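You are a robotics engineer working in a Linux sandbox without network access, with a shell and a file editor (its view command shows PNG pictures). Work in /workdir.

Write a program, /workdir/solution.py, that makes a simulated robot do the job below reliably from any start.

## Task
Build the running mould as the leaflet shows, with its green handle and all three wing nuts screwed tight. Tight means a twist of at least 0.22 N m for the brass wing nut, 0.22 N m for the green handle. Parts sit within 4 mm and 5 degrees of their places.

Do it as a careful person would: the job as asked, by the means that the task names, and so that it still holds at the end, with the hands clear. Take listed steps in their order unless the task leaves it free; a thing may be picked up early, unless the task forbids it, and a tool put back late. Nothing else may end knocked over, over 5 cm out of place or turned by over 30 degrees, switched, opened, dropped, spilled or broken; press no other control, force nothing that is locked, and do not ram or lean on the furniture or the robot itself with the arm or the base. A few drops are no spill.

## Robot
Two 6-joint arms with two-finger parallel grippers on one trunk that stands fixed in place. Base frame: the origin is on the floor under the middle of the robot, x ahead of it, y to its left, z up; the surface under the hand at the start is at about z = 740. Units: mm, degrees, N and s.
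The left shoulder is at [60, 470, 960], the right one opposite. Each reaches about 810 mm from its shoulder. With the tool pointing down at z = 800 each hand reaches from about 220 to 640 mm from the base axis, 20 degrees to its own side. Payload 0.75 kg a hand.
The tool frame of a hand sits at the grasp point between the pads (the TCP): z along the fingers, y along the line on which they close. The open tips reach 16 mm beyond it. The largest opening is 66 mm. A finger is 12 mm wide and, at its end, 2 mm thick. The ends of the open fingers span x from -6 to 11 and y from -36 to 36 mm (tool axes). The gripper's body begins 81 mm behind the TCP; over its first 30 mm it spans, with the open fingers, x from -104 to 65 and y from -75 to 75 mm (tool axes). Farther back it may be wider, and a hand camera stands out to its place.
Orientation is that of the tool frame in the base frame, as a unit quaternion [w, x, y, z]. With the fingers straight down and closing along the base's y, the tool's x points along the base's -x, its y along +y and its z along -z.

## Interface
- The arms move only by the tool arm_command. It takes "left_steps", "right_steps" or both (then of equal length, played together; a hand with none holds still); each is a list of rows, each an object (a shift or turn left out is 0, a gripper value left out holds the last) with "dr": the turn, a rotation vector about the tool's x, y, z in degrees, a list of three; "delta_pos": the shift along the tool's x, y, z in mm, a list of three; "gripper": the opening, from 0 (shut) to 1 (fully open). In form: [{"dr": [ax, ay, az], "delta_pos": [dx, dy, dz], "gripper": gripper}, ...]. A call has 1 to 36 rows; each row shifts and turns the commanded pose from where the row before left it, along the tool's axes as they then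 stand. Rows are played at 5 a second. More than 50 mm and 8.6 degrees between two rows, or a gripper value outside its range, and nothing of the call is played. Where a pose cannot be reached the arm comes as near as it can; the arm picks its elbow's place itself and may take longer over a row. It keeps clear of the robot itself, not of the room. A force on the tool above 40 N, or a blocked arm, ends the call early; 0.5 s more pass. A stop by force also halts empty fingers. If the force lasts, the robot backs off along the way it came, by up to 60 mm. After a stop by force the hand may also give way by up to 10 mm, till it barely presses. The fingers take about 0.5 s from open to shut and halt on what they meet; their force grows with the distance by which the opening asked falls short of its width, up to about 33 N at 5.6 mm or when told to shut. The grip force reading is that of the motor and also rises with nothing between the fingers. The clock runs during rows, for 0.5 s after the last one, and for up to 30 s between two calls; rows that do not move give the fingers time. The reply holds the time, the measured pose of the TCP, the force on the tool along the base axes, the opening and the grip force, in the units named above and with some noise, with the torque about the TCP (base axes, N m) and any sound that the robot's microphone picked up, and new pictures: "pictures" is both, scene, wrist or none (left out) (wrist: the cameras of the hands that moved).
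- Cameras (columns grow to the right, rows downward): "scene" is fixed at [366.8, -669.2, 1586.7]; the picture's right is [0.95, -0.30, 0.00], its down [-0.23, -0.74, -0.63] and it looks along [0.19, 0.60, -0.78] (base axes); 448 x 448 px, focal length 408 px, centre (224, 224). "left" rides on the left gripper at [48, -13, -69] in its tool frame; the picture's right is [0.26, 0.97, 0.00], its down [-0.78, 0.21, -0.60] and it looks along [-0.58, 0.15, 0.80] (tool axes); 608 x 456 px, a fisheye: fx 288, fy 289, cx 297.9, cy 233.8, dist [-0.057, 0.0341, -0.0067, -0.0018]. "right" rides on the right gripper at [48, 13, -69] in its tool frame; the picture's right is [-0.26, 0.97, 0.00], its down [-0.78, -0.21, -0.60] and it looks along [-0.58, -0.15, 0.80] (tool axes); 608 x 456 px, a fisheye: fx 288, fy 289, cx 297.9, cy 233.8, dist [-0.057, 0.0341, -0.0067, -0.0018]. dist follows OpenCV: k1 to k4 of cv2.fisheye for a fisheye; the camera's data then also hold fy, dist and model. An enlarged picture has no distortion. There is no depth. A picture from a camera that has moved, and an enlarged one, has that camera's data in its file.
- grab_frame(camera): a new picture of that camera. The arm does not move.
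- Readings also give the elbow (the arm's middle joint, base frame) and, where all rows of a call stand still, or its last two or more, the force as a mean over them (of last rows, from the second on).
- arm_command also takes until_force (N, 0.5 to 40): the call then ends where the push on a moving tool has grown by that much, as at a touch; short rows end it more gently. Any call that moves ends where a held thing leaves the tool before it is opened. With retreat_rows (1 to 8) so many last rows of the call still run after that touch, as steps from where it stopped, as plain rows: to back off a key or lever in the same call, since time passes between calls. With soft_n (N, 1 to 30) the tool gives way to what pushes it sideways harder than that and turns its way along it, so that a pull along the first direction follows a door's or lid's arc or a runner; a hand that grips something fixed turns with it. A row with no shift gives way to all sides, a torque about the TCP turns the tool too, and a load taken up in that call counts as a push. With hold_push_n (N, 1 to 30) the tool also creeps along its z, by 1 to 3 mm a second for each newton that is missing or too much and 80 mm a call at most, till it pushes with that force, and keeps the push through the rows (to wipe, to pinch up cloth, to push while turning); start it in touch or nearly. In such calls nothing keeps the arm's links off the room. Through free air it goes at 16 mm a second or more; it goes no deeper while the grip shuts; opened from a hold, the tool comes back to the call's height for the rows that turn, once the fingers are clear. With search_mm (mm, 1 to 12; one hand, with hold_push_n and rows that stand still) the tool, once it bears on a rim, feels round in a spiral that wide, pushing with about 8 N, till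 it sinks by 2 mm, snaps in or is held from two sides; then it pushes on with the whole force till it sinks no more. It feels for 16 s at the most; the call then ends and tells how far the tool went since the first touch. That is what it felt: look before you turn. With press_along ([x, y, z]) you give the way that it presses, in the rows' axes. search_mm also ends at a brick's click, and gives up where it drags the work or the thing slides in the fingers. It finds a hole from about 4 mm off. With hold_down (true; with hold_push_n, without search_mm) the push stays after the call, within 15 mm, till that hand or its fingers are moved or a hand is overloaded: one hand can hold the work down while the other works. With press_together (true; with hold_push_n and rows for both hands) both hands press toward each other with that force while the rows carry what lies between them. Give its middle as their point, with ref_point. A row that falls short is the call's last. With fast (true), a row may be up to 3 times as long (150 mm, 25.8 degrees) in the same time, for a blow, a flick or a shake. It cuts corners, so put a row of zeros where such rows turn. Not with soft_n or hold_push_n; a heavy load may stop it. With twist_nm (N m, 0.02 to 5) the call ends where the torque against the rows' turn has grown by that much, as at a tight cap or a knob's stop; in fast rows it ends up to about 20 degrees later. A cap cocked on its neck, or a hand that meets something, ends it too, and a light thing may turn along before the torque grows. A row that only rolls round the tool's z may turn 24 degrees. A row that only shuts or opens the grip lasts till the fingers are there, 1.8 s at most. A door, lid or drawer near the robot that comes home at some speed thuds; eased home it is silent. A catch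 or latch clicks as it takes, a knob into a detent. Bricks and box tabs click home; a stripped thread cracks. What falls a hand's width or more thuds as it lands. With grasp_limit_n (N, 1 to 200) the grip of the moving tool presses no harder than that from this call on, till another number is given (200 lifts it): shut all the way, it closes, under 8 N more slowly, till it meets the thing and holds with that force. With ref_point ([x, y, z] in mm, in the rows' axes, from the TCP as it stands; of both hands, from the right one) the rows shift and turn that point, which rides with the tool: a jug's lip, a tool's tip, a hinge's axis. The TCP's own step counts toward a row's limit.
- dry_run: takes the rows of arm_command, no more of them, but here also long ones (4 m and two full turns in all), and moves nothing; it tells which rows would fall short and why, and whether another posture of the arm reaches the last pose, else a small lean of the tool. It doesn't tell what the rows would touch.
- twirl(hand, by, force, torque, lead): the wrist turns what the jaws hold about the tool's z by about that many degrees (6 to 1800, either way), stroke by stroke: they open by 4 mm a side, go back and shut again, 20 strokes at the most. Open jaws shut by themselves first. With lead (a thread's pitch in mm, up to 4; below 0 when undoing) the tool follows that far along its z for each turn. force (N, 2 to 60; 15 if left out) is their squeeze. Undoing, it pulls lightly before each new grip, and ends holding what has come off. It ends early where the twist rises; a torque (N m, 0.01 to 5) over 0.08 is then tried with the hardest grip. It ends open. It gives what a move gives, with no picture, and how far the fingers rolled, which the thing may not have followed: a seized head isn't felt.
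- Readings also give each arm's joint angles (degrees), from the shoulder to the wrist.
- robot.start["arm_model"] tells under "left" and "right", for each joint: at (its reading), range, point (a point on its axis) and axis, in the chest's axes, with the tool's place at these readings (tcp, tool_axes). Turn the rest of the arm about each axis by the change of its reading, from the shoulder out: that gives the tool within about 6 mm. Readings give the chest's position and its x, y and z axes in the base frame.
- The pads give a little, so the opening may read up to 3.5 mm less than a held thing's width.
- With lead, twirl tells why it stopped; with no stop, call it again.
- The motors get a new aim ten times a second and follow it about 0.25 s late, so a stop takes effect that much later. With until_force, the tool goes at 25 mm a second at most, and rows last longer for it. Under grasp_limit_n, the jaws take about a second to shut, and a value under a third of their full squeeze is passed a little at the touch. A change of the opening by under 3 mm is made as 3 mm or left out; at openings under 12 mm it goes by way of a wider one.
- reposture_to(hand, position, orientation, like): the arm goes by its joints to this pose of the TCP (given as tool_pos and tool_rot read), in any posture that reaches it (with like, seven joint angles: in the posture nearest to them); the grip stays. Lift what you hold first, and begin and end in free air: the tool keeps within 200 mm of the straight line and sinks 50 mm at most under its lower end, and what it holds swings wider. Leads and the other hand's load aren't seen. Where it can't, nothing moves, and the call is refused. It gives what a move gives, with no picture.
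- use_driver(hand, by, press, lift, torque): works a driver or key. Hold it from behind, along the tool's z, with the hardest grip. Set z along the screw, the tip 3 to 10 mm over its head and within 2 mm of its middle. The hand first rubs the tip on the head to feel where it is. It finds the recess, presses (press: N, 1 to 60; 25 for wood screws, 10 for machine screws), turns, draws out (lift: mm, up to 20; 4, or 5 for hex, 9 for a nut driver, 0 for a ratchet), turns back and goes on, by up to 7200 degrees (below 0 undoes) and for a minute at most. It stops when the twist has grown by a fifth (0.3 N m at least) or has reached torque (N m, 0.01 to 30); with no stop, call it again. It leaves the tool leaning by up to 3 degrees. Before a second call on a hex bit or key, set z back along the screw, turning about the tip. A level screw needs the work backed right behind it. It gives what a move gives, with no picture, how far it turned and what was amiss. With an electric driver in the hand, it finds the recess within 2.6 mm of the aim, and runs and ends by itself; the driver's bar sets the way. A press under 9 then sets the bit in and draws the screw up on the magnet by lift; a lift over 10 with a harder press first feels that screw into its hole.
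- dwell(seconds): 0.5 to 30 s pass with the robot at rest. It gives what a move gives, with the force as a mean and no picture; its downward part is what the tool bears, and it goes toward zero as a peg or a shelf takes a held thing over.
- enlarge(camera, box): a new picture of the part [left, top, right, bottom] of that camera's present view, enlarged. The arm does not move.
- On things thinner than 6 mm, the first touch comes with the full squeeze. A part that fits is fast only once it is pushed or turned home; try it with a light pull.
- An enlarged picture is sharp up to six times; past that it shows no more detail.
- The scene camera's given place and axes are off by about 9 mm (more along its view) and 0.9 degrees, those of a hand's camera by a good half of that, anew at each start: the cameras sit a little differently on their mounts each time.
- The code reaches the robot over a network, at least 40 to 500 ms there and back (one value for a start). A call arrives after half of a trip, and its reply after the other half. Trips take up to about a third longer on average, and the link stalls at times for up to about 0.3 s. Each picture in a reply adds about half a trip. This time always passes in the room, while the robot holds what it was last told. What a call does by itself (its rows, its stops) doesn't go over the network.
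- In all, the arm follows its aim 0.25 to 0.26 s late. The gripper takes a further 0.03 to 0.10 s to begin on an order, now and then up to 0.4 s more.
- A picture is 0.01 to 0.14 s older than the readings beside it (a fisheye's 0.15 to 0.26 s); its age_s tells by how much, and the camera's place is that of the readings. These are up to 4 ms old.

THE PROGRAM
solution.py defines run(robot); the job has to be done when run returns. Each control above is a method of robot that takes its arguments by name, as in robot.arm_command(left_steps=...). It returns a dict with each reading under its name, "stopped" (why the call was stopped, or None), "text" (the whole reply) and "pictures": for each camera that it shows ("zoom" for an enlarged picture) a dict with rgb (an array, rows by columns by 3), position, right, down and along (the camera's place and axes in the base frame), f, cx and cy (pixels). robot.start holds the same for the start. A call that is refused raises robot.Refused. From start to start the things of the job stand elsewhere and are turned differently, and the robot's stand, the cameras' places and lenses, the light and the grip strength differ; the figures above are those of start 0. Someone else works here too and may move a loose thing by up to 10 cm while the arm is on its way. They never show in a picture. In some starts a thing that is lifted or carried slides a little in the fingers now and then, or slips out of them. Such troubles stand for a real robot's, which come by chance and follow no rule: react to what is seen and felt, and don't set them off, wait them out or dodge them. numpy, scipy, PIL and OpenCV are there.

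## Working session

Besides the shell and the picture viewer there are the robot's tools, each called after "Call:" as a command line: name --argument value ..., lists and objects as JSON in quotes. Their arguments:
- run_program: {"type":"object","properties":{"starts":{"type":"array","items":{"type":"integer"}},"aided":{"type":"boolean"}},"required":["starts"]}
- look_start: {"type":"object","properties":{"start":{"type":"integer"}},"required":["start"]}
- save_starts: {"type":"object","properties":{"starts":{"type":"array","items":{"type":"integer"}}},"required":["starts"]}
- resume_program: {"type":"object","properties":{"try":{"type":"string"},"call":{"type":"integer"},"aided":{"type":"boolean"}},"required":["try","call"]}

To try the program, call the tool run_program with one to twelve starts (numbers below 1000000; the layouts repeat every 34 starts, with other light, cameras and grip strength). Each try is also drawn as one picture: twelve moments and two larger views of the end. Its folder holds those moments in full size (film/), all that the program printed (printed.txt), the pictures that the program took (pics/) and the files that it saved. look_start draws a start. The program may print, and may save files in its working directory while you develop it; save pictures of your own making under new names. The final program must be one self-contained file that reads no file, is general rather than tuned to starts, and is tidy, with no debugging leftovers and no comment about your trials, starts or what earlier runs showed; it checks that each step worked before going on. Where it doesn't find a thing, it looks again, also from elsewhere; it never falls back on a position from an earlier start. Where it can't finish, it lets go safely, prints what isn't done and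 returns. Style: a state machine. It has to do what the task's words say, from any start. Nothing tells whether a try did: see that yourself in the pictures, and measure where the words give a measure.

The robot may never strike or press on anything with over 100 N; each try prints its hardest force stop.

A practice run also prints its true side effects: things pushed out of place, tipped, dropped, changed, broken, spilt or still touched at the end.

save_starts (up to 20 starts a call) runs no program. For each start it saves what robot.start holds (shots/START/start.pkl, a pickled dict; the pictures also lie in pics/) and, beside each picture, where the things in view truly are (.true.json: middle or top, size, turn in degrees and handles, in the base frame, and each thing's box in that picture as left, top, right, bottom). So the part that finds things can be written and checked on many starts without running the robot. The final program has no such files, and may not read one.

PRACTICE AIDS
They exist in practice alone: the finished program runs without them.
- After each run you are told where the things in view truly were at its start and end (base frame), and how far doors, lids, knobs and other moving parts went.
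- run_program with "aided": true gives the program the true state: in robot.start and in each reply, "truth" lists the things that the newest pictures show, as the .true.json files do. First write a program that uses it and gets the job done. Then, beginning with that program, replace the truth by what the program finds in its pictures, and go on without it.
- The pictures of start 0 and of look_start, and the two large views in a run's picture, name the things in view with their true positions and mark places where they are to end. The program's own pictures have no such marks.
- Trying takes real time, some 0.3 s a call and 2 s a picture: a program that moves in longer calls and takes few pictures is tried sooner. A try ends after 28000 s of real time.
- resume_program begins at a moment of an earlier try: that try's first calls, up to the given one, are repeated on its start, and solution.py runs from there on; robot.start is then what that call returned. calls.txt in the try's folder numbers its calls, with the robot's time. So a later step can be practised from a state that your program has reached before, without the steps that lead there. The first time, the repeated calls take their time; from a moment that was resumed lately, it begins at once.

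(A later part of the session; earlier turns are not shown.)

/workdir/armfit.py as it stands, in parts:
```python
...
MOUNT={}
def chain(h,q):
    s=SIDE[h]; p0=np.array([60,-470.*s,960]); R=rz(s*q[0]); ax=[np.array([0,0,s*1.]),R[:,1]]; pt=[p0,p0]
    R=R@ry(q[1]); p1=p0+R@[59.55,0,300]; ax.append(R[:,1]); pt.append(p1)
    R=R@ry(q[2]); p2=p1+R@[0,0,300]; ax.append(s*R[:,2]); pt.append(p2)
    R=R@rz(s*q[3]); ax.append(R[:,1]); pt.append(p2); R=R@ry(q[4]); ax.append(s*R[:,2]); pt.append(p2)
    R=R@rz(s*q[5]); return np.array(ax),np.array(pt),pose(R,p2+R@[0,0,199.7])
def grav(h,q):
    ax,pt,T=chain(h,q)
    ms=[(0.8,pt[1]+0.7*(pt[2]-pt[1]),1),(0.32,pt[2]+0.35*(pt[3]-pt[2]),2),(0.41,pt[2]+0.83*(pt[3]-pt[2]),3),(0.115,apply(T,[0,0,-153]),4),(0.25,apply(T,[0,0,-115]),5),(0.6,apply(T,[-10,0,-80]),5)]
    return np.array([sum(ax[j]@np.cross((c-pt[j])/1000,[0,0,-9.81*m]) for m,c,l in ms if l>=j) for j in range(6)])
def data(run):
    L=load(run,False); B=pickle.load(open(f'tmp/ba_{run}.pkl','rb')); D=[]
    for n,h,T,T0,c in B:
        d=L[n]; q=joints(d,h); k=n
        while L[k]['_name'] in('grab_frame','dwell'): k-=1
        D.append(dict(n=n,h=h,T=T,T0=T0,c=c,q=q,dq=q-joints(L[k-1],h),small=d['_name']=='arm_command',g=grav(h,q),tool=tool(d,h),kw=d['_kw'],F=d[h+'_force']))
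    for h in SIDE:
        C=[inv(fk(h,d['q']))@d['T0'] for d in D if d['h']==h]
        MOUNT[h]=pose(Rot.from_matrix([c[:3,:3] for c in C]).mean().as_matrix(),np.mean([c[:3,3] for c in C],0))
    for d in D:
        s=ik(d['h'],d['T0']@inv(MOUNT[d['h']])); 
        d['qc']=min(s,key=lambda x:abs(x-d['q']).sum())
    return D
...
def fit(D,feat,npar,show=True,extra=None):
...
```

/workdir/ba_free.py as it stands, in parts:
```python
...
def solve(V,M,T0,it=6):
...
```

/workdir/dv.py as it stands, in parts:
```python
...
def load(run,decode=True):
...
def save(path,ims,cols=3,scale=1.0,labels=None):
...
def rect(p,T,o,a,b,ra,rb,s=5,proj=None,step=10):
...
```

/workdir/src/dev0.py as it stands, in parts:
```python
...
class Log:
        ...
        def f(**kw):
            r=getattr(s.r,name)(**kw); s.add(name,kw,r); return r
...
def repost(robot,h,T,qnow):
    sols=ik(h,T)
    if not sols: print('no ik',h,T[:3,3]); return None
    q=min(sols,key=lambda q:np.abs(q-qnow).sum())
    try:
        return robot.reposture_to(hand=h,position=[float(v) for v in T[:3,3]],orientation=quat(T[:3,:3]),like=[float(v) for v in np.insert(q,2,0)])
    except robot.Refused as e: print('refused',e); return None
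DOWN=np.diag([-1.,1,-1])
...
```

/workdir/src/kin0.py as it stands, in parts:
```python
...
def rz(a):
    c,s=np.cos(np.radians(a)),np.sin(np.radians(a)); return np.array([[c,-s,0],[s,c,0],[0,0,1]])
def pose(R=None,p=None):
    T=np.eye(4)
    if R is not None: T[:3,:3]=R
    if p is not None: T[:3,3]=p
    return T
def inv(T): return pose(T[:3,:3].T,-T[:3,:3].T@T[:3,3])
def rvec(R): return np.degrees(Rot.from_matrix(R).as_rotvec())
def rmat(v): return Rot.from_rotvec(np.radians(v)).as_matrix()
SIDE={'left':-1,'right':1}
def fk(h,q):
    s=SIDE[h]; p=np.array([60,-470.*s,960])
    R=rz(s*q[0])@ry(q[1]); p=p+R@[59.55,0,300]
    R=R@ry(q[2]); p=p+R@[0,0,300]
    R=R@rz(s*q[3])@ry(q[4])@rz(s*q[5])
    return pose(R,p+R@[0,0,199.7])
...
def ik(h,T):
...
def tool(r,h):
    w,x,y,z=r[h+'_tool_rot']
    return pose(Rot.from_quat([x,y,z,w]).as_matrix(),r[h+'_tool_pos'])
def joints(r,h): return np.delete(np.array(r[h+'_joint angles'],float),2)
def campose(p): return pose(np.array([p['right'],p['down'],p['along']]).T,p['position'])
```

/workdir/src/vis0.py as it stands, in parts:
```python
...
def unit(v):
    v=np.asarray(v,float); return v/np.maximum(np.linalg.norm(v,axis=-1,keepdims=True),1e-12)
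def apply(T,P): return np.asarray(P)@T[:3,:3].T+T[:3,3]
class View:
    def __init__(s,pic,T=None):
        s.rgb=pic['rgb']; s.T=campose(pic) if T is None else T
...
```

```bash
cd /workdir; sed -i "s/d=L\[n\]; q=joints(d,h); k=n/k=n; d=L[n] if L[n]['_name']!='grab_frame' else L[n-1]; q=joints(d,h)/; s/dq=q-joints(L\[k-1\],h)/dq=q-joints(L[k-1] if L[k-1]['_name']!='grab_frame' else L[k-2],h)/" armfit.py
export OMP_NUM_THREADS=1 OPENBLAS_NUM_THREADS=1; (python3 armfit.py 006_start0 > tmp/o1 2>&1 &  python3 armfit.py 006_start16 > tmp/o2 2>&1; wait); cat tmp/o1 tmp/o2
```

```text
006_start0 [ 47.81 -12.67 -69.28] [-31.2  -24.03  72.4 ] [ 47.77  12.63 -69.47] [-25.7  -33.41 100.85]
raw [2.91 3.74 5.43 1.15 1.53 0.86]
rms [0.44 0.5  0.46 0.11 0.09 0.05] gauge [ 1.57 -0.33 -0.13 -1.36]
[[ 1.87  3.8   0.74  0.01  0.08 -1.85  1.16  0.45 -0.39 -4.23 -0.51  1.82]
 [-3.06 -2.84  8.57  0.14 -0.05  0.02  0.02 -0.24  0.32  0.53 -1.93  0.05]]
rms [0.4  0.45 0.47 0.11 0.09 0.05] gauge [ 1.77 -0.27 -0.12 -1.33]
[[ 1.86  3.87  0.29 -0.01  0.04 -1.85  1.14  0.5   0.52 -4.24 -0.53  1.83  0.    0.   -0.23 -0.27 -0.   -1.26]
 [-3.01 -2.86  8.33  0.14 -0.06  0.05  0.01 -0.08  0.51  0.53 -1.93 -0.    0.   -0.01 -0.06 -0.06 -0.05 -0.66]]
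rms [0.39 0.42 0.47 0.1  0.09 0.05] gauge [ 1.84 -0.24 -0.12 -1.31]
[[ 1.86  3.86  0.4  -0.01  0.04 -1.84  1.13  0.44  0.51 -4.25 -0.5   1.83 -0.    0.01 -0.23 -0.26  0.11 -0.98  0.01  0.01  0.04  0.    0.05  0.  ]
 [-2.98 -2.85  8.31  0.14 -0.06  0.01  0.   -0.05  0.39  0.52 -1.92  0.03 -0.   -0.02 -0.04 -0.07 -0.07 -0.76 -0.    0.02  0.03 -0.01  0.   -0.01]]
rms [0.39 0.42 0.47 0.1  0.08 0.04] gauge [ 1.85 -0.25 -0.12 -1.31]
[[ 1.85  3.87  0.41 -0.01  0.03 -1.84  1.13  0.22  0.25 -4.25 -0.49  1.84  0.    0.01 -0.23 -0.24 -0.06  6.15  0.01  0.01  0.04 -0.    0.05  0.   -0.    0.22  0.25
  -0.01  0.04 -0.25]
 [-2.98 -2.85  8.31  0.14 -0.06  0.01  0.   -0.03  0.2   0.52 -1.92  0.03  0.   -0.01 -0.04 -0.07 -0.14 -7.07 -0.    0.02  0.03 -0.01  0.   -0.01  0.   -0.03  0.2
   0.    0.02  0.22]]
006_start16 [ 47.76 -12.63 -69.24] [-31.21 -24.01  72.43] [ 47.65  12.65 -69.46] [-25.69 -33.43 100.85]
raw [3.13 3.29 2.9  0.77 1.15 2.14]
rms [0.41 0.39 0.9  0.1  0.17 0.07] gauge [1.44 1.26 0.26 0.29]
[[ 1.47 -1.63 -3.56 -0.28  0.61 -1.09 -0.24 -0.06 -0.1   0.97 -0.74  1.07]
 [ 4.49 -0.1  -1.55  0.06  0.04  1.3   0.5   0.1   0.17 -1.49 -0.75  1.28]]
rms [0.39 0.38 0.86 0.1  0.15 0.06] gauge [1.49 1.21 0.25 0.3 ]
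[[ 1.53 -1.65 -3.43 -0.28  0.63 -1.08 -0.24  0.09 -0.52  0.96 -0.71  1.06 -0.   -0.02  0.1   0.19 -0.06  0.92]
 [ 4.43 -0.04 -1.71  0.07 -0.01  1.28  0.49 -0.13 -0.36 -1.5  -0.8   1.29 -0.    0.03  0.15 -0.36 -0.19  0.38]]
rms [0.39 0.35 0.85 0.1  0.15 0.06] gauge [1.47 1.24 0.26 0.3 ]
[[ 1.51 -1.62 -3.38 -0.29  0.63 -1.07 -0.24  0.11 -0.58  0.97 -0.71  1.08  0.   -0.03  0.11  0.2  -0.24  1.17  0.01  0.02  0.01  0.   -0.05  0.  ]
 [ 4.4  -0.08 -1.76  0.07 -0.01  1.29  0.5  -0.09 -0.23 -1.51 -0.81  1.28  0.    0.02  0.12 -0.36 -0.2   0.34 -0.   -0.02 -0.04 -0.   -0.01  0.03]]
rms [0.39 0.35 0.85 0.1  0.15 0.06] gauge [1.48 1.25 0.26 0.29]
[[ 1.52 -1.62 -3.38 -0.29  0.63 -1.08 -0.25  0.06 -0.29  0.97 -0.72  1.07 -0.   -0.03  0.11  0.2  -0.13  5.06  0.01  0.02  0.01  0.   -0.05  0.   -0.    0.06 -0.29
   0.   -0.03 -0.14]
 [ 4.39 -0.09 -1.78  0.07 -0.01  1.28  0.5  -0.04 -0.12 -1.5  -0.81  1.29  0.    0.02  0.12 -0.45 -0.2  -8.91 -0.   -0.02 -0.03 -0.   -0.01  0.03  0.   -0.04 -0.12
   0.02 -0.    0.33]]
```

```bash
cd /workdir; cat > tmp/t.py <<'EOF'
sys_path=__import__('sys').path.insert(0,'/workdir')
from armfit import *
run=sys.argv[1]
A=data(run); D=[d for d in A if not d['small'] and d['c']>300]
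def base(a,d,F):
    c=np.array([60,-470.*SIDE[d['h']],960]); return pose(None,c+a[-3:])@pose(rmat([a[-5],a[-4],0]))@pose(None,-c)@F
print('base'); x,E=fit(D,lambda a,d:a[:6],11,extra=base)
def links(a,d,F):
    ax,pt,T=chain(d['h'],d['qc']); F=F.copy(); F[:3,3]+=a[6]*unit(pt[2]-pt[1])+a[7]*unit(pt[3]-pt[2]); return base(a,d,F)
print('links'); fit(D,lambda a,d:a[:6],13,extra=links)
print('harm'); fit(D,lambda a,d:a[:6]+a[6:12]*np.sin(np.radians(d['qc']))+a[12:18]*np.cos(np.radians(d['qc'])),23,extra=base)
prev=None
for d in A:
    if d['small'] and d['h']=='left':
        C=MOUNT[d['h']]; f=lambda k:inv(prev[k]@inv(C))@d[k]@inv(C)
        print(d['kw']['left_steps'][0]['delta_pos'],'read',f('T0')[:3,3],'true',f('T')[:3,3],rvec(f('T')[:3,:3]),'q',d['qc']-prev['qc'],d['F'])
    prev=d
EOF
export OMP_NUM_THREADS=1 OPENBLAS_NUM_THREADS=1; (python3 tmp/t.py 006_start0 > tmp/o1 2>&1 &  python3 tmp/t.py 006_start16 > tmp/o2 2>&1; wait); head -32 tmp/o1; head -12 tmp/o2
```

```text
base
rms [0.3  0.25 0.25 0.05 0.07 0.04] gauge [ 0.69  0.12 -0.05 -1.58]
[[ 1.61  4.08  1.11 -0.05  0.09 -1.78  0.97  0.17  0.   -3.96 -0.66  1.76  0.29 -0.19 -0.37 -1.57  0.03]
 [-3.13 -2.82  8.71  0.17 -0.03  0.01  0.01 -0.5   0.36  0.47 -1.9  -0.02 -0.06  0.24 -0.31  1.46 -0.62]]
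links
rms [0.28 0.24 0.24 0.05 0.07 0.04] gauge [-9.76 -0.34 -0.15 -5.5 ]
[[ -0.33   4.52  -4.09  -0.06   0.09  -1.76   1.04   0.15   0.04  -3.97  -0.67   1.76 -12.32 -11.69   0.29  -0.19   5.5  -19.95  -8.44]
 [ -4.91  -3.2    3.15   0.17  -0.03  -0.01  -0.09  -0.48   0.34   0.46  -1.9    0.   -12.11 -12.09  -0.05   0.24   4.13  20.35  -9.51]]
harm
rms [0.28 0.24 0.25 0.05 0.06 0.04] gauge [ 0.84  0.01 -0.05 -1.54]
[[ 1.63  4.09  0.89 -0.06  0.07 -1.77  1.06  0.42 -0.33 -4.03 -0.53  1.78 -0.07 -0.02  0.25  0.09 -0.09 -0.01 -0.04 -0.19 -0.12  0.07 -0.14  0.02  0.31 -0.16 -0.49
  -1.26  0.09]
 [-3.11 -2.8   8.51  0.17 -0.05 -0.03 -0.04 -0.58  0.31  0.42 -1.85  0.02  0.    0.12  0.01  0.06 -0.02 -0.01  0.05  0.07 -0.09  0.05 -0.11 -0.01 -0.06  0.26 -0.36
   1.23 -0.71]]
[2, 0, 0] read [ 0.73 -0.57 -2.35] true [ 0.79 -0.59 -2.52] [ 0.19  0.   -0.14] q [-0.01  0.01 -0.49  0.02  0.27  0.22] [-2.7, 3.4, -2.2]
[2, 0, 0] read [ 0.19 -0.14 -0.4 ] true [ 0.07 -0.15 -0.45] [ 0.04  0.06 -0.18] q [-0.01 -0.01 -0.06  0.03  0.02  0.2 ] [-2.2, 3.0, -2.4]
[-2, 0, 0] read [ 0.02 -0.18 -0.09] true [ 0.26  0.   -0.18] [ 0.06 -0.04  0.01] q [-0.    0.01 -0.03  0.   -0.02  0.01] [0.1, 0.6, -1.2]
[-2, 0, 0] read [-0.1  -0.17 -0.16] true [-0.12 -0.14 -0.22] [0.06 0.03 0.01] q [-0.02 -0.   -0.02  0.   -0.03 -0.01] [1.0, -1.0, -0.2]
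[0, 2, 0] read [-0.91  0.42  1.92] true [-0.89  0.22  2.13] [-0.1   0.03 -0.17] q [-0.03 -0.04  0.47  0.   -0.3  -0.01] [5.3, -6.7, 1.5]
[0, 2, 0] read [-0.47  1.5   1.18] true [-0.35  1.44  1.37] [-0.13 -0.02 -0.08] q [-0.03 -0.26  0.66  0.01 -0.25 -0.05] [6.1, -7.4, 0.8]
[0, 0, 2] read [-0.77  0.16  1.87] true [-0.66  0.25  2.1 ] [-0.05  0.01 -0.03] q [-0.   -0.02  0.4  -0.03 -0.32 -0.09] [6.2, -6.9, 0.8]
[0, 0, 2] read [-0.36 -0.12  0.84] true [-0.21 -0.24  0.74] [ 0.08 -0.01 -0.04] q [-0.01 -0.05  0.25  0.01 -0.28 -0.03] [5.5, -6.5, 0.8]
[0, 0, -2] read [-0.01  0.91 -0.3 ] true [-0.13  1.21 -0.35] [-0.3   0.04  0.01] q [-0.02  0.03 -0.08  0.01  0.35  0.01] [1.6, -3.0, -1.2]
[0, 0, -2] read [-0.04  0.76 -0.28] true [ 0.07  0.92 -0.27] [-0.19 -0.02  0.01] q [-0.02 -0.03  0.   -0.01  0.21 -0.02] [0.0, 0.6, -2.9]
[2, 0, 0] read [ 0.75  0.56 -0.7 ] true [ 0.98  0.51 -0.57] [-0.06 -0.12  0.04] q [-0.09 -0.18 -0.02 -0.02  0.01 -0.15] [3.5, -3.7, 0.1]
[2, 0, 0] read [ 3.03 -0.61  0.56] true [ 2.85 -0.24  0.64] [ 0.04  0.06 -0.02] q [-0.17 -0.5   0.51 -0.06  0.01 -0.13] [3.4, -2.9, -0.6]
[-2, 0, 0] read [0.09 0.03 0.05] true [ 0.12  0.13 -0.06] [0.02 0.02 0.02] q [-0.01 -0.01  0.01 -0.01 -0.   -0.  ] [-0.3, -1.1, -1.0]
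[-2, 0, 0] read [ 0.03  0.03 -0.1 ] true [-0.05 -0.02 -0.11] [-0.02 -0.02 -0.03] q [-0.   -0.02 -0.   -0.   -0.    0.  ] [-2.1, 1.9, -0.6]
[0, 2, 0] read [-0.13  0.2  -0.16] true [-0.07  0.16 -0.14] [-0.01 -0.03 -0.01] q [-0.01  0.02 -0.06  0.    0.   -0.01] [-2.9, 1.9, -0.5]
[0, 2, 0] read [ 0.45  1.41 -0.  ] true [0.63 1.34 0.3 ] [ 0.03  0.02 -0.01] q [-0.22  0.05 -0.15 -0.05  0.02 -0.22] [-4.6, 2.0, -0.3]
[0, 0, 2] read [0.01 1.53 0.84] true [-0.3   1.5   0.82] [-0.07 -0.15 -0.09] q [-0.24  0.04  0.02 -0.09 -0.29 -0.08] [-2.3, 0.8, -0.7]
[0, 0, 2] read [-1.36  0.81  0.14] true [-1.13  0.9   0.17] [-0.15 -0.34 -0.03] q [-0.01  0.04 -0.01 -0.03 -0.42  0.03] [0.5, -0.6, 0.6]
base
rms [0.33 0.25 0.22 0.07 0.09 0.06] gauge [1.07 0.6  0.15 0.25]
[[ 1.53 -1.8  -3.61 -0.23  0.63 -1.09 -0.14 -0.4  -0.26  0.65 -0.58  1.12 -0.08  0.51 -0.23 -0.64 -1.06]
 [ 4.36 -0.16 -1.17  0.08 -0.    1.26  0.31  0.49  0.25 -1.19 -0.74  1.27 -0.08 -0.61 -0.81  0.04  0.02]]
links
rms [0.31 0.23 0.21 0.07 0.09 0.06] gauge [-9.58  3.38  0.84 -3.84]
[[ -0.44  -1.2   -8.78  -0.23   0.62  -1.1   -0.8   -0.36  -0.28   0.66  -0.58   1.13 -12.59 -12.33  -0.08   0.5   -0.32 -21.6   -9.98]
 [  2.25  -0.74  -6.35   0.09   0.     1.24   0.97   0.47   0.25  -1.2   -0.72   1.25 -12.42 -12.14  -0.08  -0.61   9.9   17.42  -8.81]]
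harm
rms [0.31 0.25 0.21 0.06 0.08 0.06] gauge [1.16 0.76 0.16 0.12]
[[ 1.49 -1.81 -3.99 -0.23  0.61 -1.1   0.1  -0.51 -0.23  0.59 -0.65  1.11 -0.22 -0.05 -0.01  0.09  0.07 -0.01 -0.17  0.11  0.08  0.06 -0.02  0.01 -0.07  0.53 -0.25
  -0.91 -1.7 ]
```

```bash
cd /workdir; cat > tmp/t.py <<'EOF'
sys_path=__import__('sys').path.insert(0,'/workdir')
from armfit import *
for run in ['006_start0','006_start16']:
  L=load(run,False)
  for h in SIDE:
    prev=joints(L[0],h); R=[]; cmd=None
    for k,d in enumerate(L[1:-1],1):
        if d['_name']=='grab_frame': continue
        q=joints(d,h)
        if d['_name']=='reposture_to' and d['_kw']['hand']==h and L[k+1]['_name']=='dwell':
            qc=np.delete(d['_kw']['like'],2); q2=joints(L[k+1],h); ax,pt,T=chain(h,q2); e=L[k+1]
            F=np.array(e.get(h+'_mean force',e[h+'_force'])); tau=np.array([ax[j]@(np.cross((T[:3,3]-pt[j])/1000,F)+e[h+'_wrist_torque']) for j in range(6)])
            if np.abs(qc-q2).max()<10: R.append((qc-q2,np.sign(qc-prev),grav(h,q2),q2-q,np.abs(qc-prev),tau))
        prev=q
    e,s,g,cr,mag,tau=[np.array(x) for x in zip(*R)]
    print(run,h,len(e))
    for j in range(6):
        m=mag[:,j]>3
        A=np.c_[s[:,j],g[:,j],np.ones(len(e))][m]; x=np.linalg.lstsq(A,e[m,j],rcond=1e-3)[0]
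        B=np.c_[tau[:,j],g[:,j],np.ones(len(e))]; y=np.linalg.lstsq(B,e[:,j],rcond=1e-3)[0]
        print(j,'band,sag/Nm,c',np.round(x,3),'res',round((e[m,j]-A@x).std(),3),'g range',g[:,j].min().round(2),g[:,j].max().round(2),'creep',(cr[:,j]*s[:,j]).mean().round(3),'| by tau',np.round(y,3),round((e[:,j]-B@y).std(),3))
EOF
python3 tmp/t.py
```

```text
006_start0 left 36
0 band,sag/Nm,c [ 0.19  0.   -0.03] res 0.09 g range 0.0 0.0 creep 0.028 | by tau [-0.22  0.   -0.  ] 0.19
1 band,sag/Nm,c [ 0.62 -0.17  0.24] res 0.103 g range 3.76 9.01 creep 0.078 | by tau [ 0.28  0.04 -1.34] 0.491
2 band,sag/Nm,c [ 0.46  0.04 -0.67] res 0.121 g range 3.5 4.47 creep 0.114 | by tau [-0.25  0.16 -1.14] 0.133
3 band,sag/Nm,c [ 0.08 -0.64 -0.02] res 0.15 g range -0.55 0.61 creep 0.061 | by tau [ 0.34 -0.89 -0.01] 0.152
4 band,sag/Nm,c [ 0.05 -0.51 -0.01] res 0.156 g range -0.43 0.41 creep 0.044 | by tau [ 0.02 -0.61 -0.02] 0.156
5 band,sag/Nm,c [ 0.37 -0.92  0.03] res 0.163 g range -0.04 0.03 creep 0.111 | by tau [-4.84 -4.06  0.02] 0.191
006_start0 right 36
0 band,sag/Nm,c [ 0.2   0.   -0.06] res 0.113 g range 0.0 0.0 creep 0.003 | by tau [-0.19  0.   -0.06] 0.208
1 band,sag/Nm,c [ 0.62 -0.15  0.12] res 0.273 g range 2.76 10.43 creep 0.061 | by tau [-0.    0.06 -1.41] 0.542
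2 band,sag/Nm,c [ 0.38 -0.04 -0.36] res 0.555 g range 3.21 4.62 creep 0.108 | by tau [-0.18 -0.2   0.27] 0.604
3 band,sag/Nm,c [ 0.1  -0.65  0.01] res 0.141 g range -0.53 0.53 creep 0.089 | by tau [-0.2  -0.87  0.03] 0.154
4 band,sag/Nm,c [ 0.09 -0.38 -0.04] res 0.3 g range -0.54 0.46 creep 0.061 | by tau [-0.01 -0.5  -0.06] 0.295
5 band,sag/Nm,c [ 0.35  2.04 -0.03] res 0.258 g range -0.03 0.03 creep 0.111 | by tau [-5.09  1.86 -0.03] 0.248
006_start16 left 36
0 band,sag/Nm,c [ 0.21  0.   -0.02] res 0.082 g range 0.0 0.0 creep 0.022 | by tau [-0.22  0.    0.01] 0.199
1 band,sag/Nm,c [ 0.61 -0.16  0.22] res 0.097 g range 3.75 9.0 creep 0.078 | by tau [ 0.22  0.06 -1.39] 0.488
2 band,sag/Nm,c [ 0.43 -0.13 -0.03] res 0.121 g range 3.51 4.47 creep 0.156 | by tau [-0.24 -0.1  -0.14] 0.117
3 band,sag/Nm,c [ 0.13 -0.4   0.02] res 0.136 g range -0.55 0.61 creep 0.072 | by tau [-0.22 -0.71  0.01] 0.161
4 band,sag/Nm,c [ 0.05 -0.5  -0.01] res 0.116 g range -0.43 0.41 creep 0.119 | by tau [ 0.03 -0.58 -0.02] 0.118
5 band,sag/Nm,c [0.32 1.01 0.09] res 0.204 g range -0.04 0.03 creep 0.125 | by tau [-5.06 -2.45  0.08] 0.249
006_start16 right 17
0 band,sag/Nm,c [ 0.15  0.   -0.02] res 0.091 g range 0.0 0.0 creep 0.0 | by tau [-0.16  0.   -0.06] 0.164
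1 band,sag/Nm,c [ 0.64 -0.14  0.15] res 0.184 g range 2.75 10.43 creep 0.047 | by tau [ 0.28  0.05 -1.23] 0.457
2 band,sag/Nm,c [ 0.53 -0.01 -0.6 ] res 0.293 g range 3.5 4.56 creep 0.112 | by tau [-0.25 -0.03 -0.47] 0.406
3 band,sag/Nm,c [ 0.17 -0.24 -0.01] res 0.151 g range -0.44 0.53 creep 0.041 | by tau [-0.39 -0.7  -0.02] 0.178
4 band,sag/Nm,c [ 0.11 -0.23  0.03] res 0.186 g range -0.54 0.47 creep 0.047 | by tau [ 0.06 -0.26  0.03] 0.192
5 band,sag/Nm,c [0.29 4.63 0.02] res 0.219 g range -0.03 0.03 creep 0.059 | by tau [-4.58  6.03  0.04] 0.235
```

```bash
cd /workdir; python3 - <<'EOF'
s=open('armfit.py').read()
a=s.index('def chain'); b=s.index('def data')
open('src/dev0.py','a').write("def apply(T,P): return np.asarray(P)@T[:3,:3].T+T[:3,3]\ndef unit(v): return v/np.linalg.norm(v)\n"+s[a:b])
EOF
cat > src/e5.py <<'EOF'
BAND=np.array([0.2,0.62,0.45,0.1,0.08,0.35])
def sag(h,q): return grav(h,q)*[0,-0.16,-0.13,-0.5,-0.5,0]+[0,0.2,0,0,0,0]
def run(robot):
    np.set_printoptions(precision=2,suppress=True,linewidth=160)
    robot=Log(robot); r=robot.start; rng=np.random.default_rng(1)
    park=np.array([-30,-35,120,0,90,0.])
    for h in SIDE: repost(robot,h,fk(h,park),park)
    h='right'; sc=r['pictures']['scene']; P=np.array([400,-250,1000.]); d=unit(P-sc['position'])
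    for name,R in [('y',lambda a,b:np.c_[np.cross(d,b),d,b]),('x',lambda a,b:np.c_[d,np.cross(b,d),b]),('-x',lambda a,b:np.c_[-d,np.cross(b,-d),b])]:
        for b in (unit(np.cross(d,np.cross([0,0,-1.],d))),unit(np.cross(d,[0,0,1.])),unit(np.cross(d,[1.,0,0]))):
            T=pose(R(0,b),P); r=repost(robot,h,T,park)
            if r is None: continue
            for g in (1,0.3):
                r=robot.arm_command(right_steps=[{'gripper':g}]*3)
                for off,s in ((-70,75),(-20,38)):
                    c=(apply(T,[0,0,off])-sc['position'])@campose(sc)[:3,:3]; u=np.clip(sc['f']*c[:2]/c[2]+224,s,447-s)
                    robot.enlarge(camera='scene',box=[int(u[0]-s),int(u[1]-s),int(u[0]+s),int(u[1]+s)]); print(name,g,robot.n-1)
            break
    out=[]
    for P,yaw in (([400,-150,900],20),([330,-50,900],-80)):
        T=pose(rz(yaw)@DOWN,P); q0=ik(h,T)[0]; r=repost(robot,h,T,q0); aim=T
        for k in range(45):
            q=joints(r,h); s=[0.5,1.5,4][k%3]
            qd=ik(h,tool(r,h)@pose(None,rng.normal(size=3)*s))[0] if k%9 else q0
            e=qd-q; qc=qd+sag(h,qd)+BAND*np.clip(e/0.03,-1,1); new=fk(h,qc); D=inv(aim)@new; aim=new
            r=robot.arm_command(right_steps=[{'delta_pos':D[:3,3].tolist(),'dr':rvec(D[:3,:3]).tolist()},{}]); q1=joints(r,h); T1=tool(r,h)
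            r=robot.dwell(seconds=1.0); 
            out.append((q,qd,qc,q1,joints(r,h),T1,tool(r,h),r['right_mean force']))
        r=robot.dwell(seconds=10.0); print(joints(r,h)-out[-1][4])
    pickle.dump(out,open('fine.pkl','wb'))
EOF
cat src/kin0.py src/dev0.py src/e5.py > solution.py
```

```text
(no output)
```

Call:
run_program --starts '[0]'

```text
start 0: the program ran to its end; ended at 315 s after 207 calls; force stops 0; side effects: none; picture: runs/007_start0/film.png
truly, at the start (base frame, mm): mould slipper middle [542.0, 8.0, 791.0], turned -57.0 degrees; mould stock middle [481.0, 213.0, 791.0], turned -78.0 degrees; zinc template middle [455.0, 308.0, 789.0], turned -93.0 degrees; red brace middle [476.0, -281.0, 746.0], turned 84.0 degrees; red brace middle [578.0, -306.0, 746.0], turned 95.0 degrees; green handle middle [621.0, -153.0, 757.0], turned 7.0 degrees; brass wing nut middle [362.0, 53.0, 748.0], turned -103.0 degrees; brass wing nut middle [365.0, -423.0, 748.0], turned -66.0 degrees; brass wing nut middle [673.0, -384.0, 748.0], turned -175.0 degrees; template rest middle [456.0, 308.0, 781.0], turned -93.0 degrees
truly, at the end (base frame, mm): mould slipper middle [542.0, 8.0, 791.0], turned -57.0 degrees; mould stock middle [481.0, 213.0, 791.0], turned -78.0 degrees; zinc template middle [455.0, 308.0, 789.0], turned -93.0 degrees; red brace middle [476.0, -281.0, 746.0], turned 84.0 degrees; red brace middle [578.0, -306.0, 746.0], turned 95.0 degrees; green handle middle [621.0, -153.0, 757.0], turned 7.0 degrees; brass wing nut middle [362.0, 53.0, 748.0], turned -103.0 degrees; brass wing nut middle [365.0, -423.0, 748.0], turned -66.0 degrees; brass wing nut middle [673.0, -384.0, 748.0], turned -175.0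 degrees; template rest middle [456.0, 308.0, 781.0], turned -93.0 degrees
y 1 5
y 1 6
y 0.3 8
y 0.3 9
x 1 12
x 1 13
x 0.3 15
x 0.3 16
-x 1 19
-x 1 20
-x 0.3 22
-x 0.3 23
[ 0.  -0.2  0.2  0.  -0.1 -0.1]
[ 0.1 -0.2 -0.3  0.1  0.   0. ]
```

```bash
cd /workdir; cat > tmp/t.py <<'EOF'
import sys; sys.path.insert(0,'/workdir')
from dv import *
O=pickle.load(open('runs/007_start0/fine.pkl','rb'))
q,qd,qc,q1,q2,T1,T2,F=[np.array(x) for x in zip(*O)]
for k in range(1,14): print('e',qd[k]-q[k],'left1',qd[k]-q1[k],'left2',qd[k]-q2[k])
for j in range(6):
    e=(qd-q)[:,j]; s=np.sign(e)
    print(j,[(lo,round(((qd-q1)[:,j]*s)[(abs(e)>=lo)&(abs(e)<hi)].mean(),2),round(((qd-q2)[:,j]*s)[(abs(e)>=lo)&(abs(e)<hi)].mean(),2),round(((qd-q2)[:,j]*s)[(abs(e)>=lo)&(abs(e)<hi)].std(),2)) for lo,hi in((0,0.1),(0.1,0.3),(0.3,3))],'bias',(qd-q2)[:45,j].mean().round(2),(qd-q2)[45:,j].mean().round(2))
E=np.array([t[:3,3]-fk('right',x)[:3,3] for t,x in zip(T2,qd)]); print(E.mean(0),E.std(0))
L=load('007_start0'); ims=[]
exec(open('src/vis0.py').read())
for n,a,k in [(5,[1,0,0],4),(12,[0,1,0],11),(19,[0,1,0],18)]:
    ims.append(rect(L[n]['pictures']['zoom'],tool(L[k],'right'),[0,0,0],a,[0,0,1],(-120,100),(-220,30),2.8,step=20))
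for n,a,k in [(6,[1,0,0],4),(13,[0,1,0],11),(16,[0,1,0],14)]:
    ims.append(rect(L[n]['pictures']['zoom'],tool(L[k],'right'),[0,0,0],a,[0,0,1],(-55,55),(-95,30),5.6))
save('tmp/a.png',ims,3)
EOF
python3 tmp/t.py | sed 's/np.float64//g'
```

```text
e [ 0.2   0.06  0.06  0.   -0.14  0.2 ] left1 [ 0.1  -0.04 -0.04  0.1  -0.14  0.  ] left2 [ 0.1  -0.04 -0.04  0.1  -0.14  0.  ]
e [ 0.28  1.26 -1.69 -0.1   0.34  0.25] left1 [ 0.08 -0.14  0.31  0.2  -0.36  0.05] left2 [ 0.08 -0.14  0.41  0.2  -0.36 -0.05]
e [ 0.07  0.06 -0.07 -0.07 -0.04  0.04] left1 [-0.03 -0.14  0.43 -0.07 -0.34  0.04] left2 [-0.03 -0.14  0.43 -0.07 -0.34  0.04]
e [-0.01 -0.05  0.18 -0.07 -0.18  0.05] left1 [-0.01 -0.05 -0.12  0.03  0.02 -0.05] left2 [-0.01  0.05 -0.12  0.03  0.02 -0.05]
e [-0.25  0.39 -0.93 -0.07  0.54 -0.14] left1 [-0.15  0.19 -0.23  0.03  0.14 -0.04] left2 [-0.05  0.09 -0.03  0.03 -0.06  0.06]
e [ 0.05  0.01  0.02 -0.07  0.04  0.08] left1 [ 0.05  0.01 -0.08 -0.07  0.14  0.08] left2 [ 0.05  0.01 -0.08 -0.07  0.14  0.08]
e [-0.06  0.25 -0.31 -0.07  0.13 -0.03] left1 [ 0.04  0.05  0.09 -0.07 -0.27  0.07] left2 [ 0.04 -0.05  0.19 -0.07 -0.27  0.07]
e [ 0.52  0.75 -0.48 -0.   -0.3   0.53] left1 [ 0.12 -0.05  0.32 -0.   -0.3   0.23] left2 [ 0.12 -0.15  0.32 -0.   -0.3   0.23]
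e [-0.44 -3.22  4.12  0.4  -1.7  -0.54] left1 [-0.24 -0.02 -0.38  0.2   0.3  -0.24] left2 [-0.24 -0.02 -0.38  0.2   0.3  -0.24]
e [-0.5   0.48 -0.82 -0.    0.37 -0.46] left1 [ 0.   -0.12  0.08 -0.2  -0.13 -0.06] left2 [ 0.   -0.12  0.18 -0.2  -0.13 -0.06]
e [ 0.04  0.38 -0.44 -0.04  0.02  0.03] left1 [ 0.04 -0.12  0.36 -0.04 -0.28  0.03] left2 [ 0.04 -0.12  0.36 -0.04 -0.28  0.03]
e [ 0.02 -0.24  0.38 -0.04 -0.18  0.01] left1 [-0.08 -0.14 -0.02  0.06  0.02  0.01] left2 [-0.08 -0.04 -0.12  0.06  0.02  0.01]
e [ 0.24 -0.43  0.95 -0.04 -0.6   0.25] left1 [ 0.24 -0.03 -0.15 -0.04 -0.1   0.15] left2 [ 0.24 -0.03 -0.15 -0.04 -0.1   0.15]
0 [(0, (0.02), (0.01), (0.05)), (0.1, (0.1), (0.07), (0.09)), (0.3, (0.06), (0.04), (0.13))] bias -0.0 0.04
1 [(0, (0.01), (-0.03), (0.06)), (0.1, (0.1), (0.07), (0.11)), (0.3, (0.04), (0.01), (0.16))] bias -0.04 0.07
2 [(0, (-0.08), (-0.12), (0.13)), (0.1, (-0.21), (-0.24), (0.28)), (0.3, (-0.08), (-0.14), (0.28))] bias -0.0 -0.18
3 [(0, (-0.01), (-0.02), (0.1)), (0.1, (-0.02), (-0.03), (0.12)), (0.3, (0.08), (0.08), (0.11))] bias 0.02 0.0
4 [(0, (-0.06), (-0.05), (0.19)), (0.1, (-0.06), (-0.07), (0.21)), (0.3, (-0.01), (-0.02), (0.26))] bias -0.03 0.13
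5 [(0, (-0.01), (-0.01), (0.08)), (0.1, (0.07), (0.06), (0.12)), (0.3, (0.07), (0.06), (0.22))] bias 0.02 0.06
[-0.01 -0.36 -0.36] [0.82 0.84 1.1 ]
```

View /workdir/tmp/a.png

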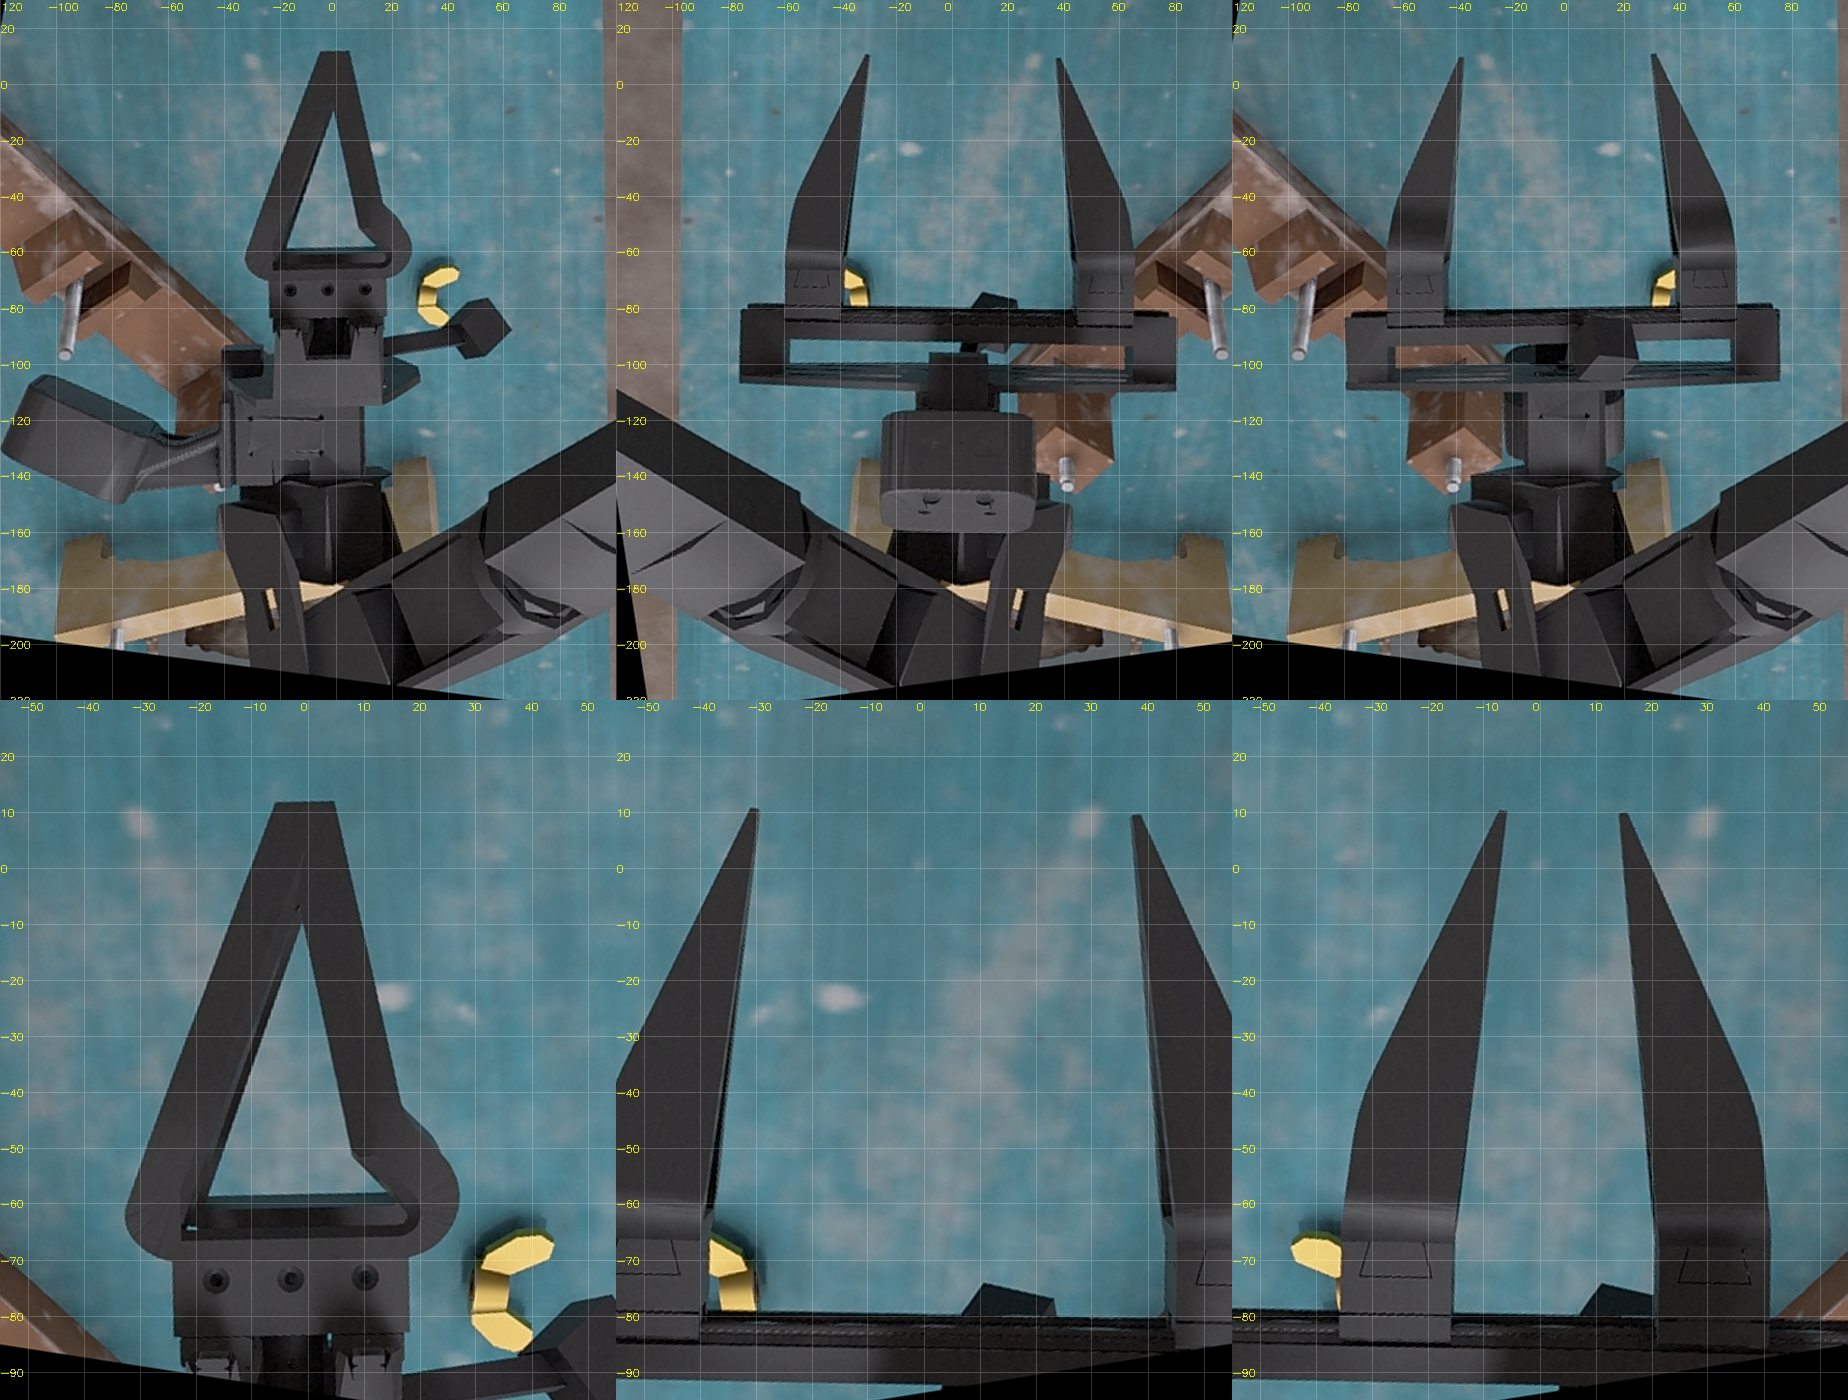

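```bash
cd /workdir
cat > tmp/t.py <<'EOF'
import sys; sys.path.insert(0,'/workdir')
from armfit import *
O=pickle.load(open('runs/007_start0/fine.pkl','rb'))
def fuse(h,q,T):
    ax,pt,F=chain(h,q); J=np.r_[np.cross(ax,F[:3,3]-pt).T*np.pi/180,ax.T]; r=np.r_[T[:3,3]-F[:3,3],rvec(T[:3,:3]@F[:3,:3].T)]
    W=1/np.r_[[0.1]*3,[0.035]*3]**2
    return q+np.linalg.solve(J.T@(J*W[:,None])+np.eye(6)/0.03**2,J.T@(W*r))
q,qd,qc,q1,q2,T1,T2,F=[np.array(x) for x in zip(*O)]
Q=np.array([fuse('right',a,b) for a,b in zip(q2,T2)]); Q1=np.array([fuse('right',a,b) for a,b in zip(q1,T1)])
im=np.full((900,1500,3),255,np.uint8)
for j in range(6):
    ox,oy=250+500*(j%3),225+450*(j//3); cv2.line(im,(ox-240,oy),(ox+240,oy),(0,0,0)); cv2.line(im,(ox,oy-210),(ox,oy+210),(0,0,0))
    for t in np.arange(-2,2.1,0.5): cv2.putText(im,str(t),(int(ox+t*110)-8,oy+12),0,0.3,(0,0,0)); cv2.putText(im,str(t/2),(ox+3,int(oy-t*100)),0,0.3,(0,0,0))
    for k in range(1,90):
        if k==45: continue
        g=(grav('right',Q[k])*[0,-0.16,-0.13,-0.5,-0.5,0]+[0,0.2,0,0,0,0])[j]
        cv2.circle(im,(int(ox+110*np.clip(Q[k,j]-Q[k-1,j],-2.1,2.1)),int(oy-200*(qc[k,j]-Q[k,j]-g))),3,(255,0,0) if k<45 else (0,0,255),-1)
save('tmp/a.png',[im],1)
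EOF
python3 tmp/t.py
```

```text
(no output)
```

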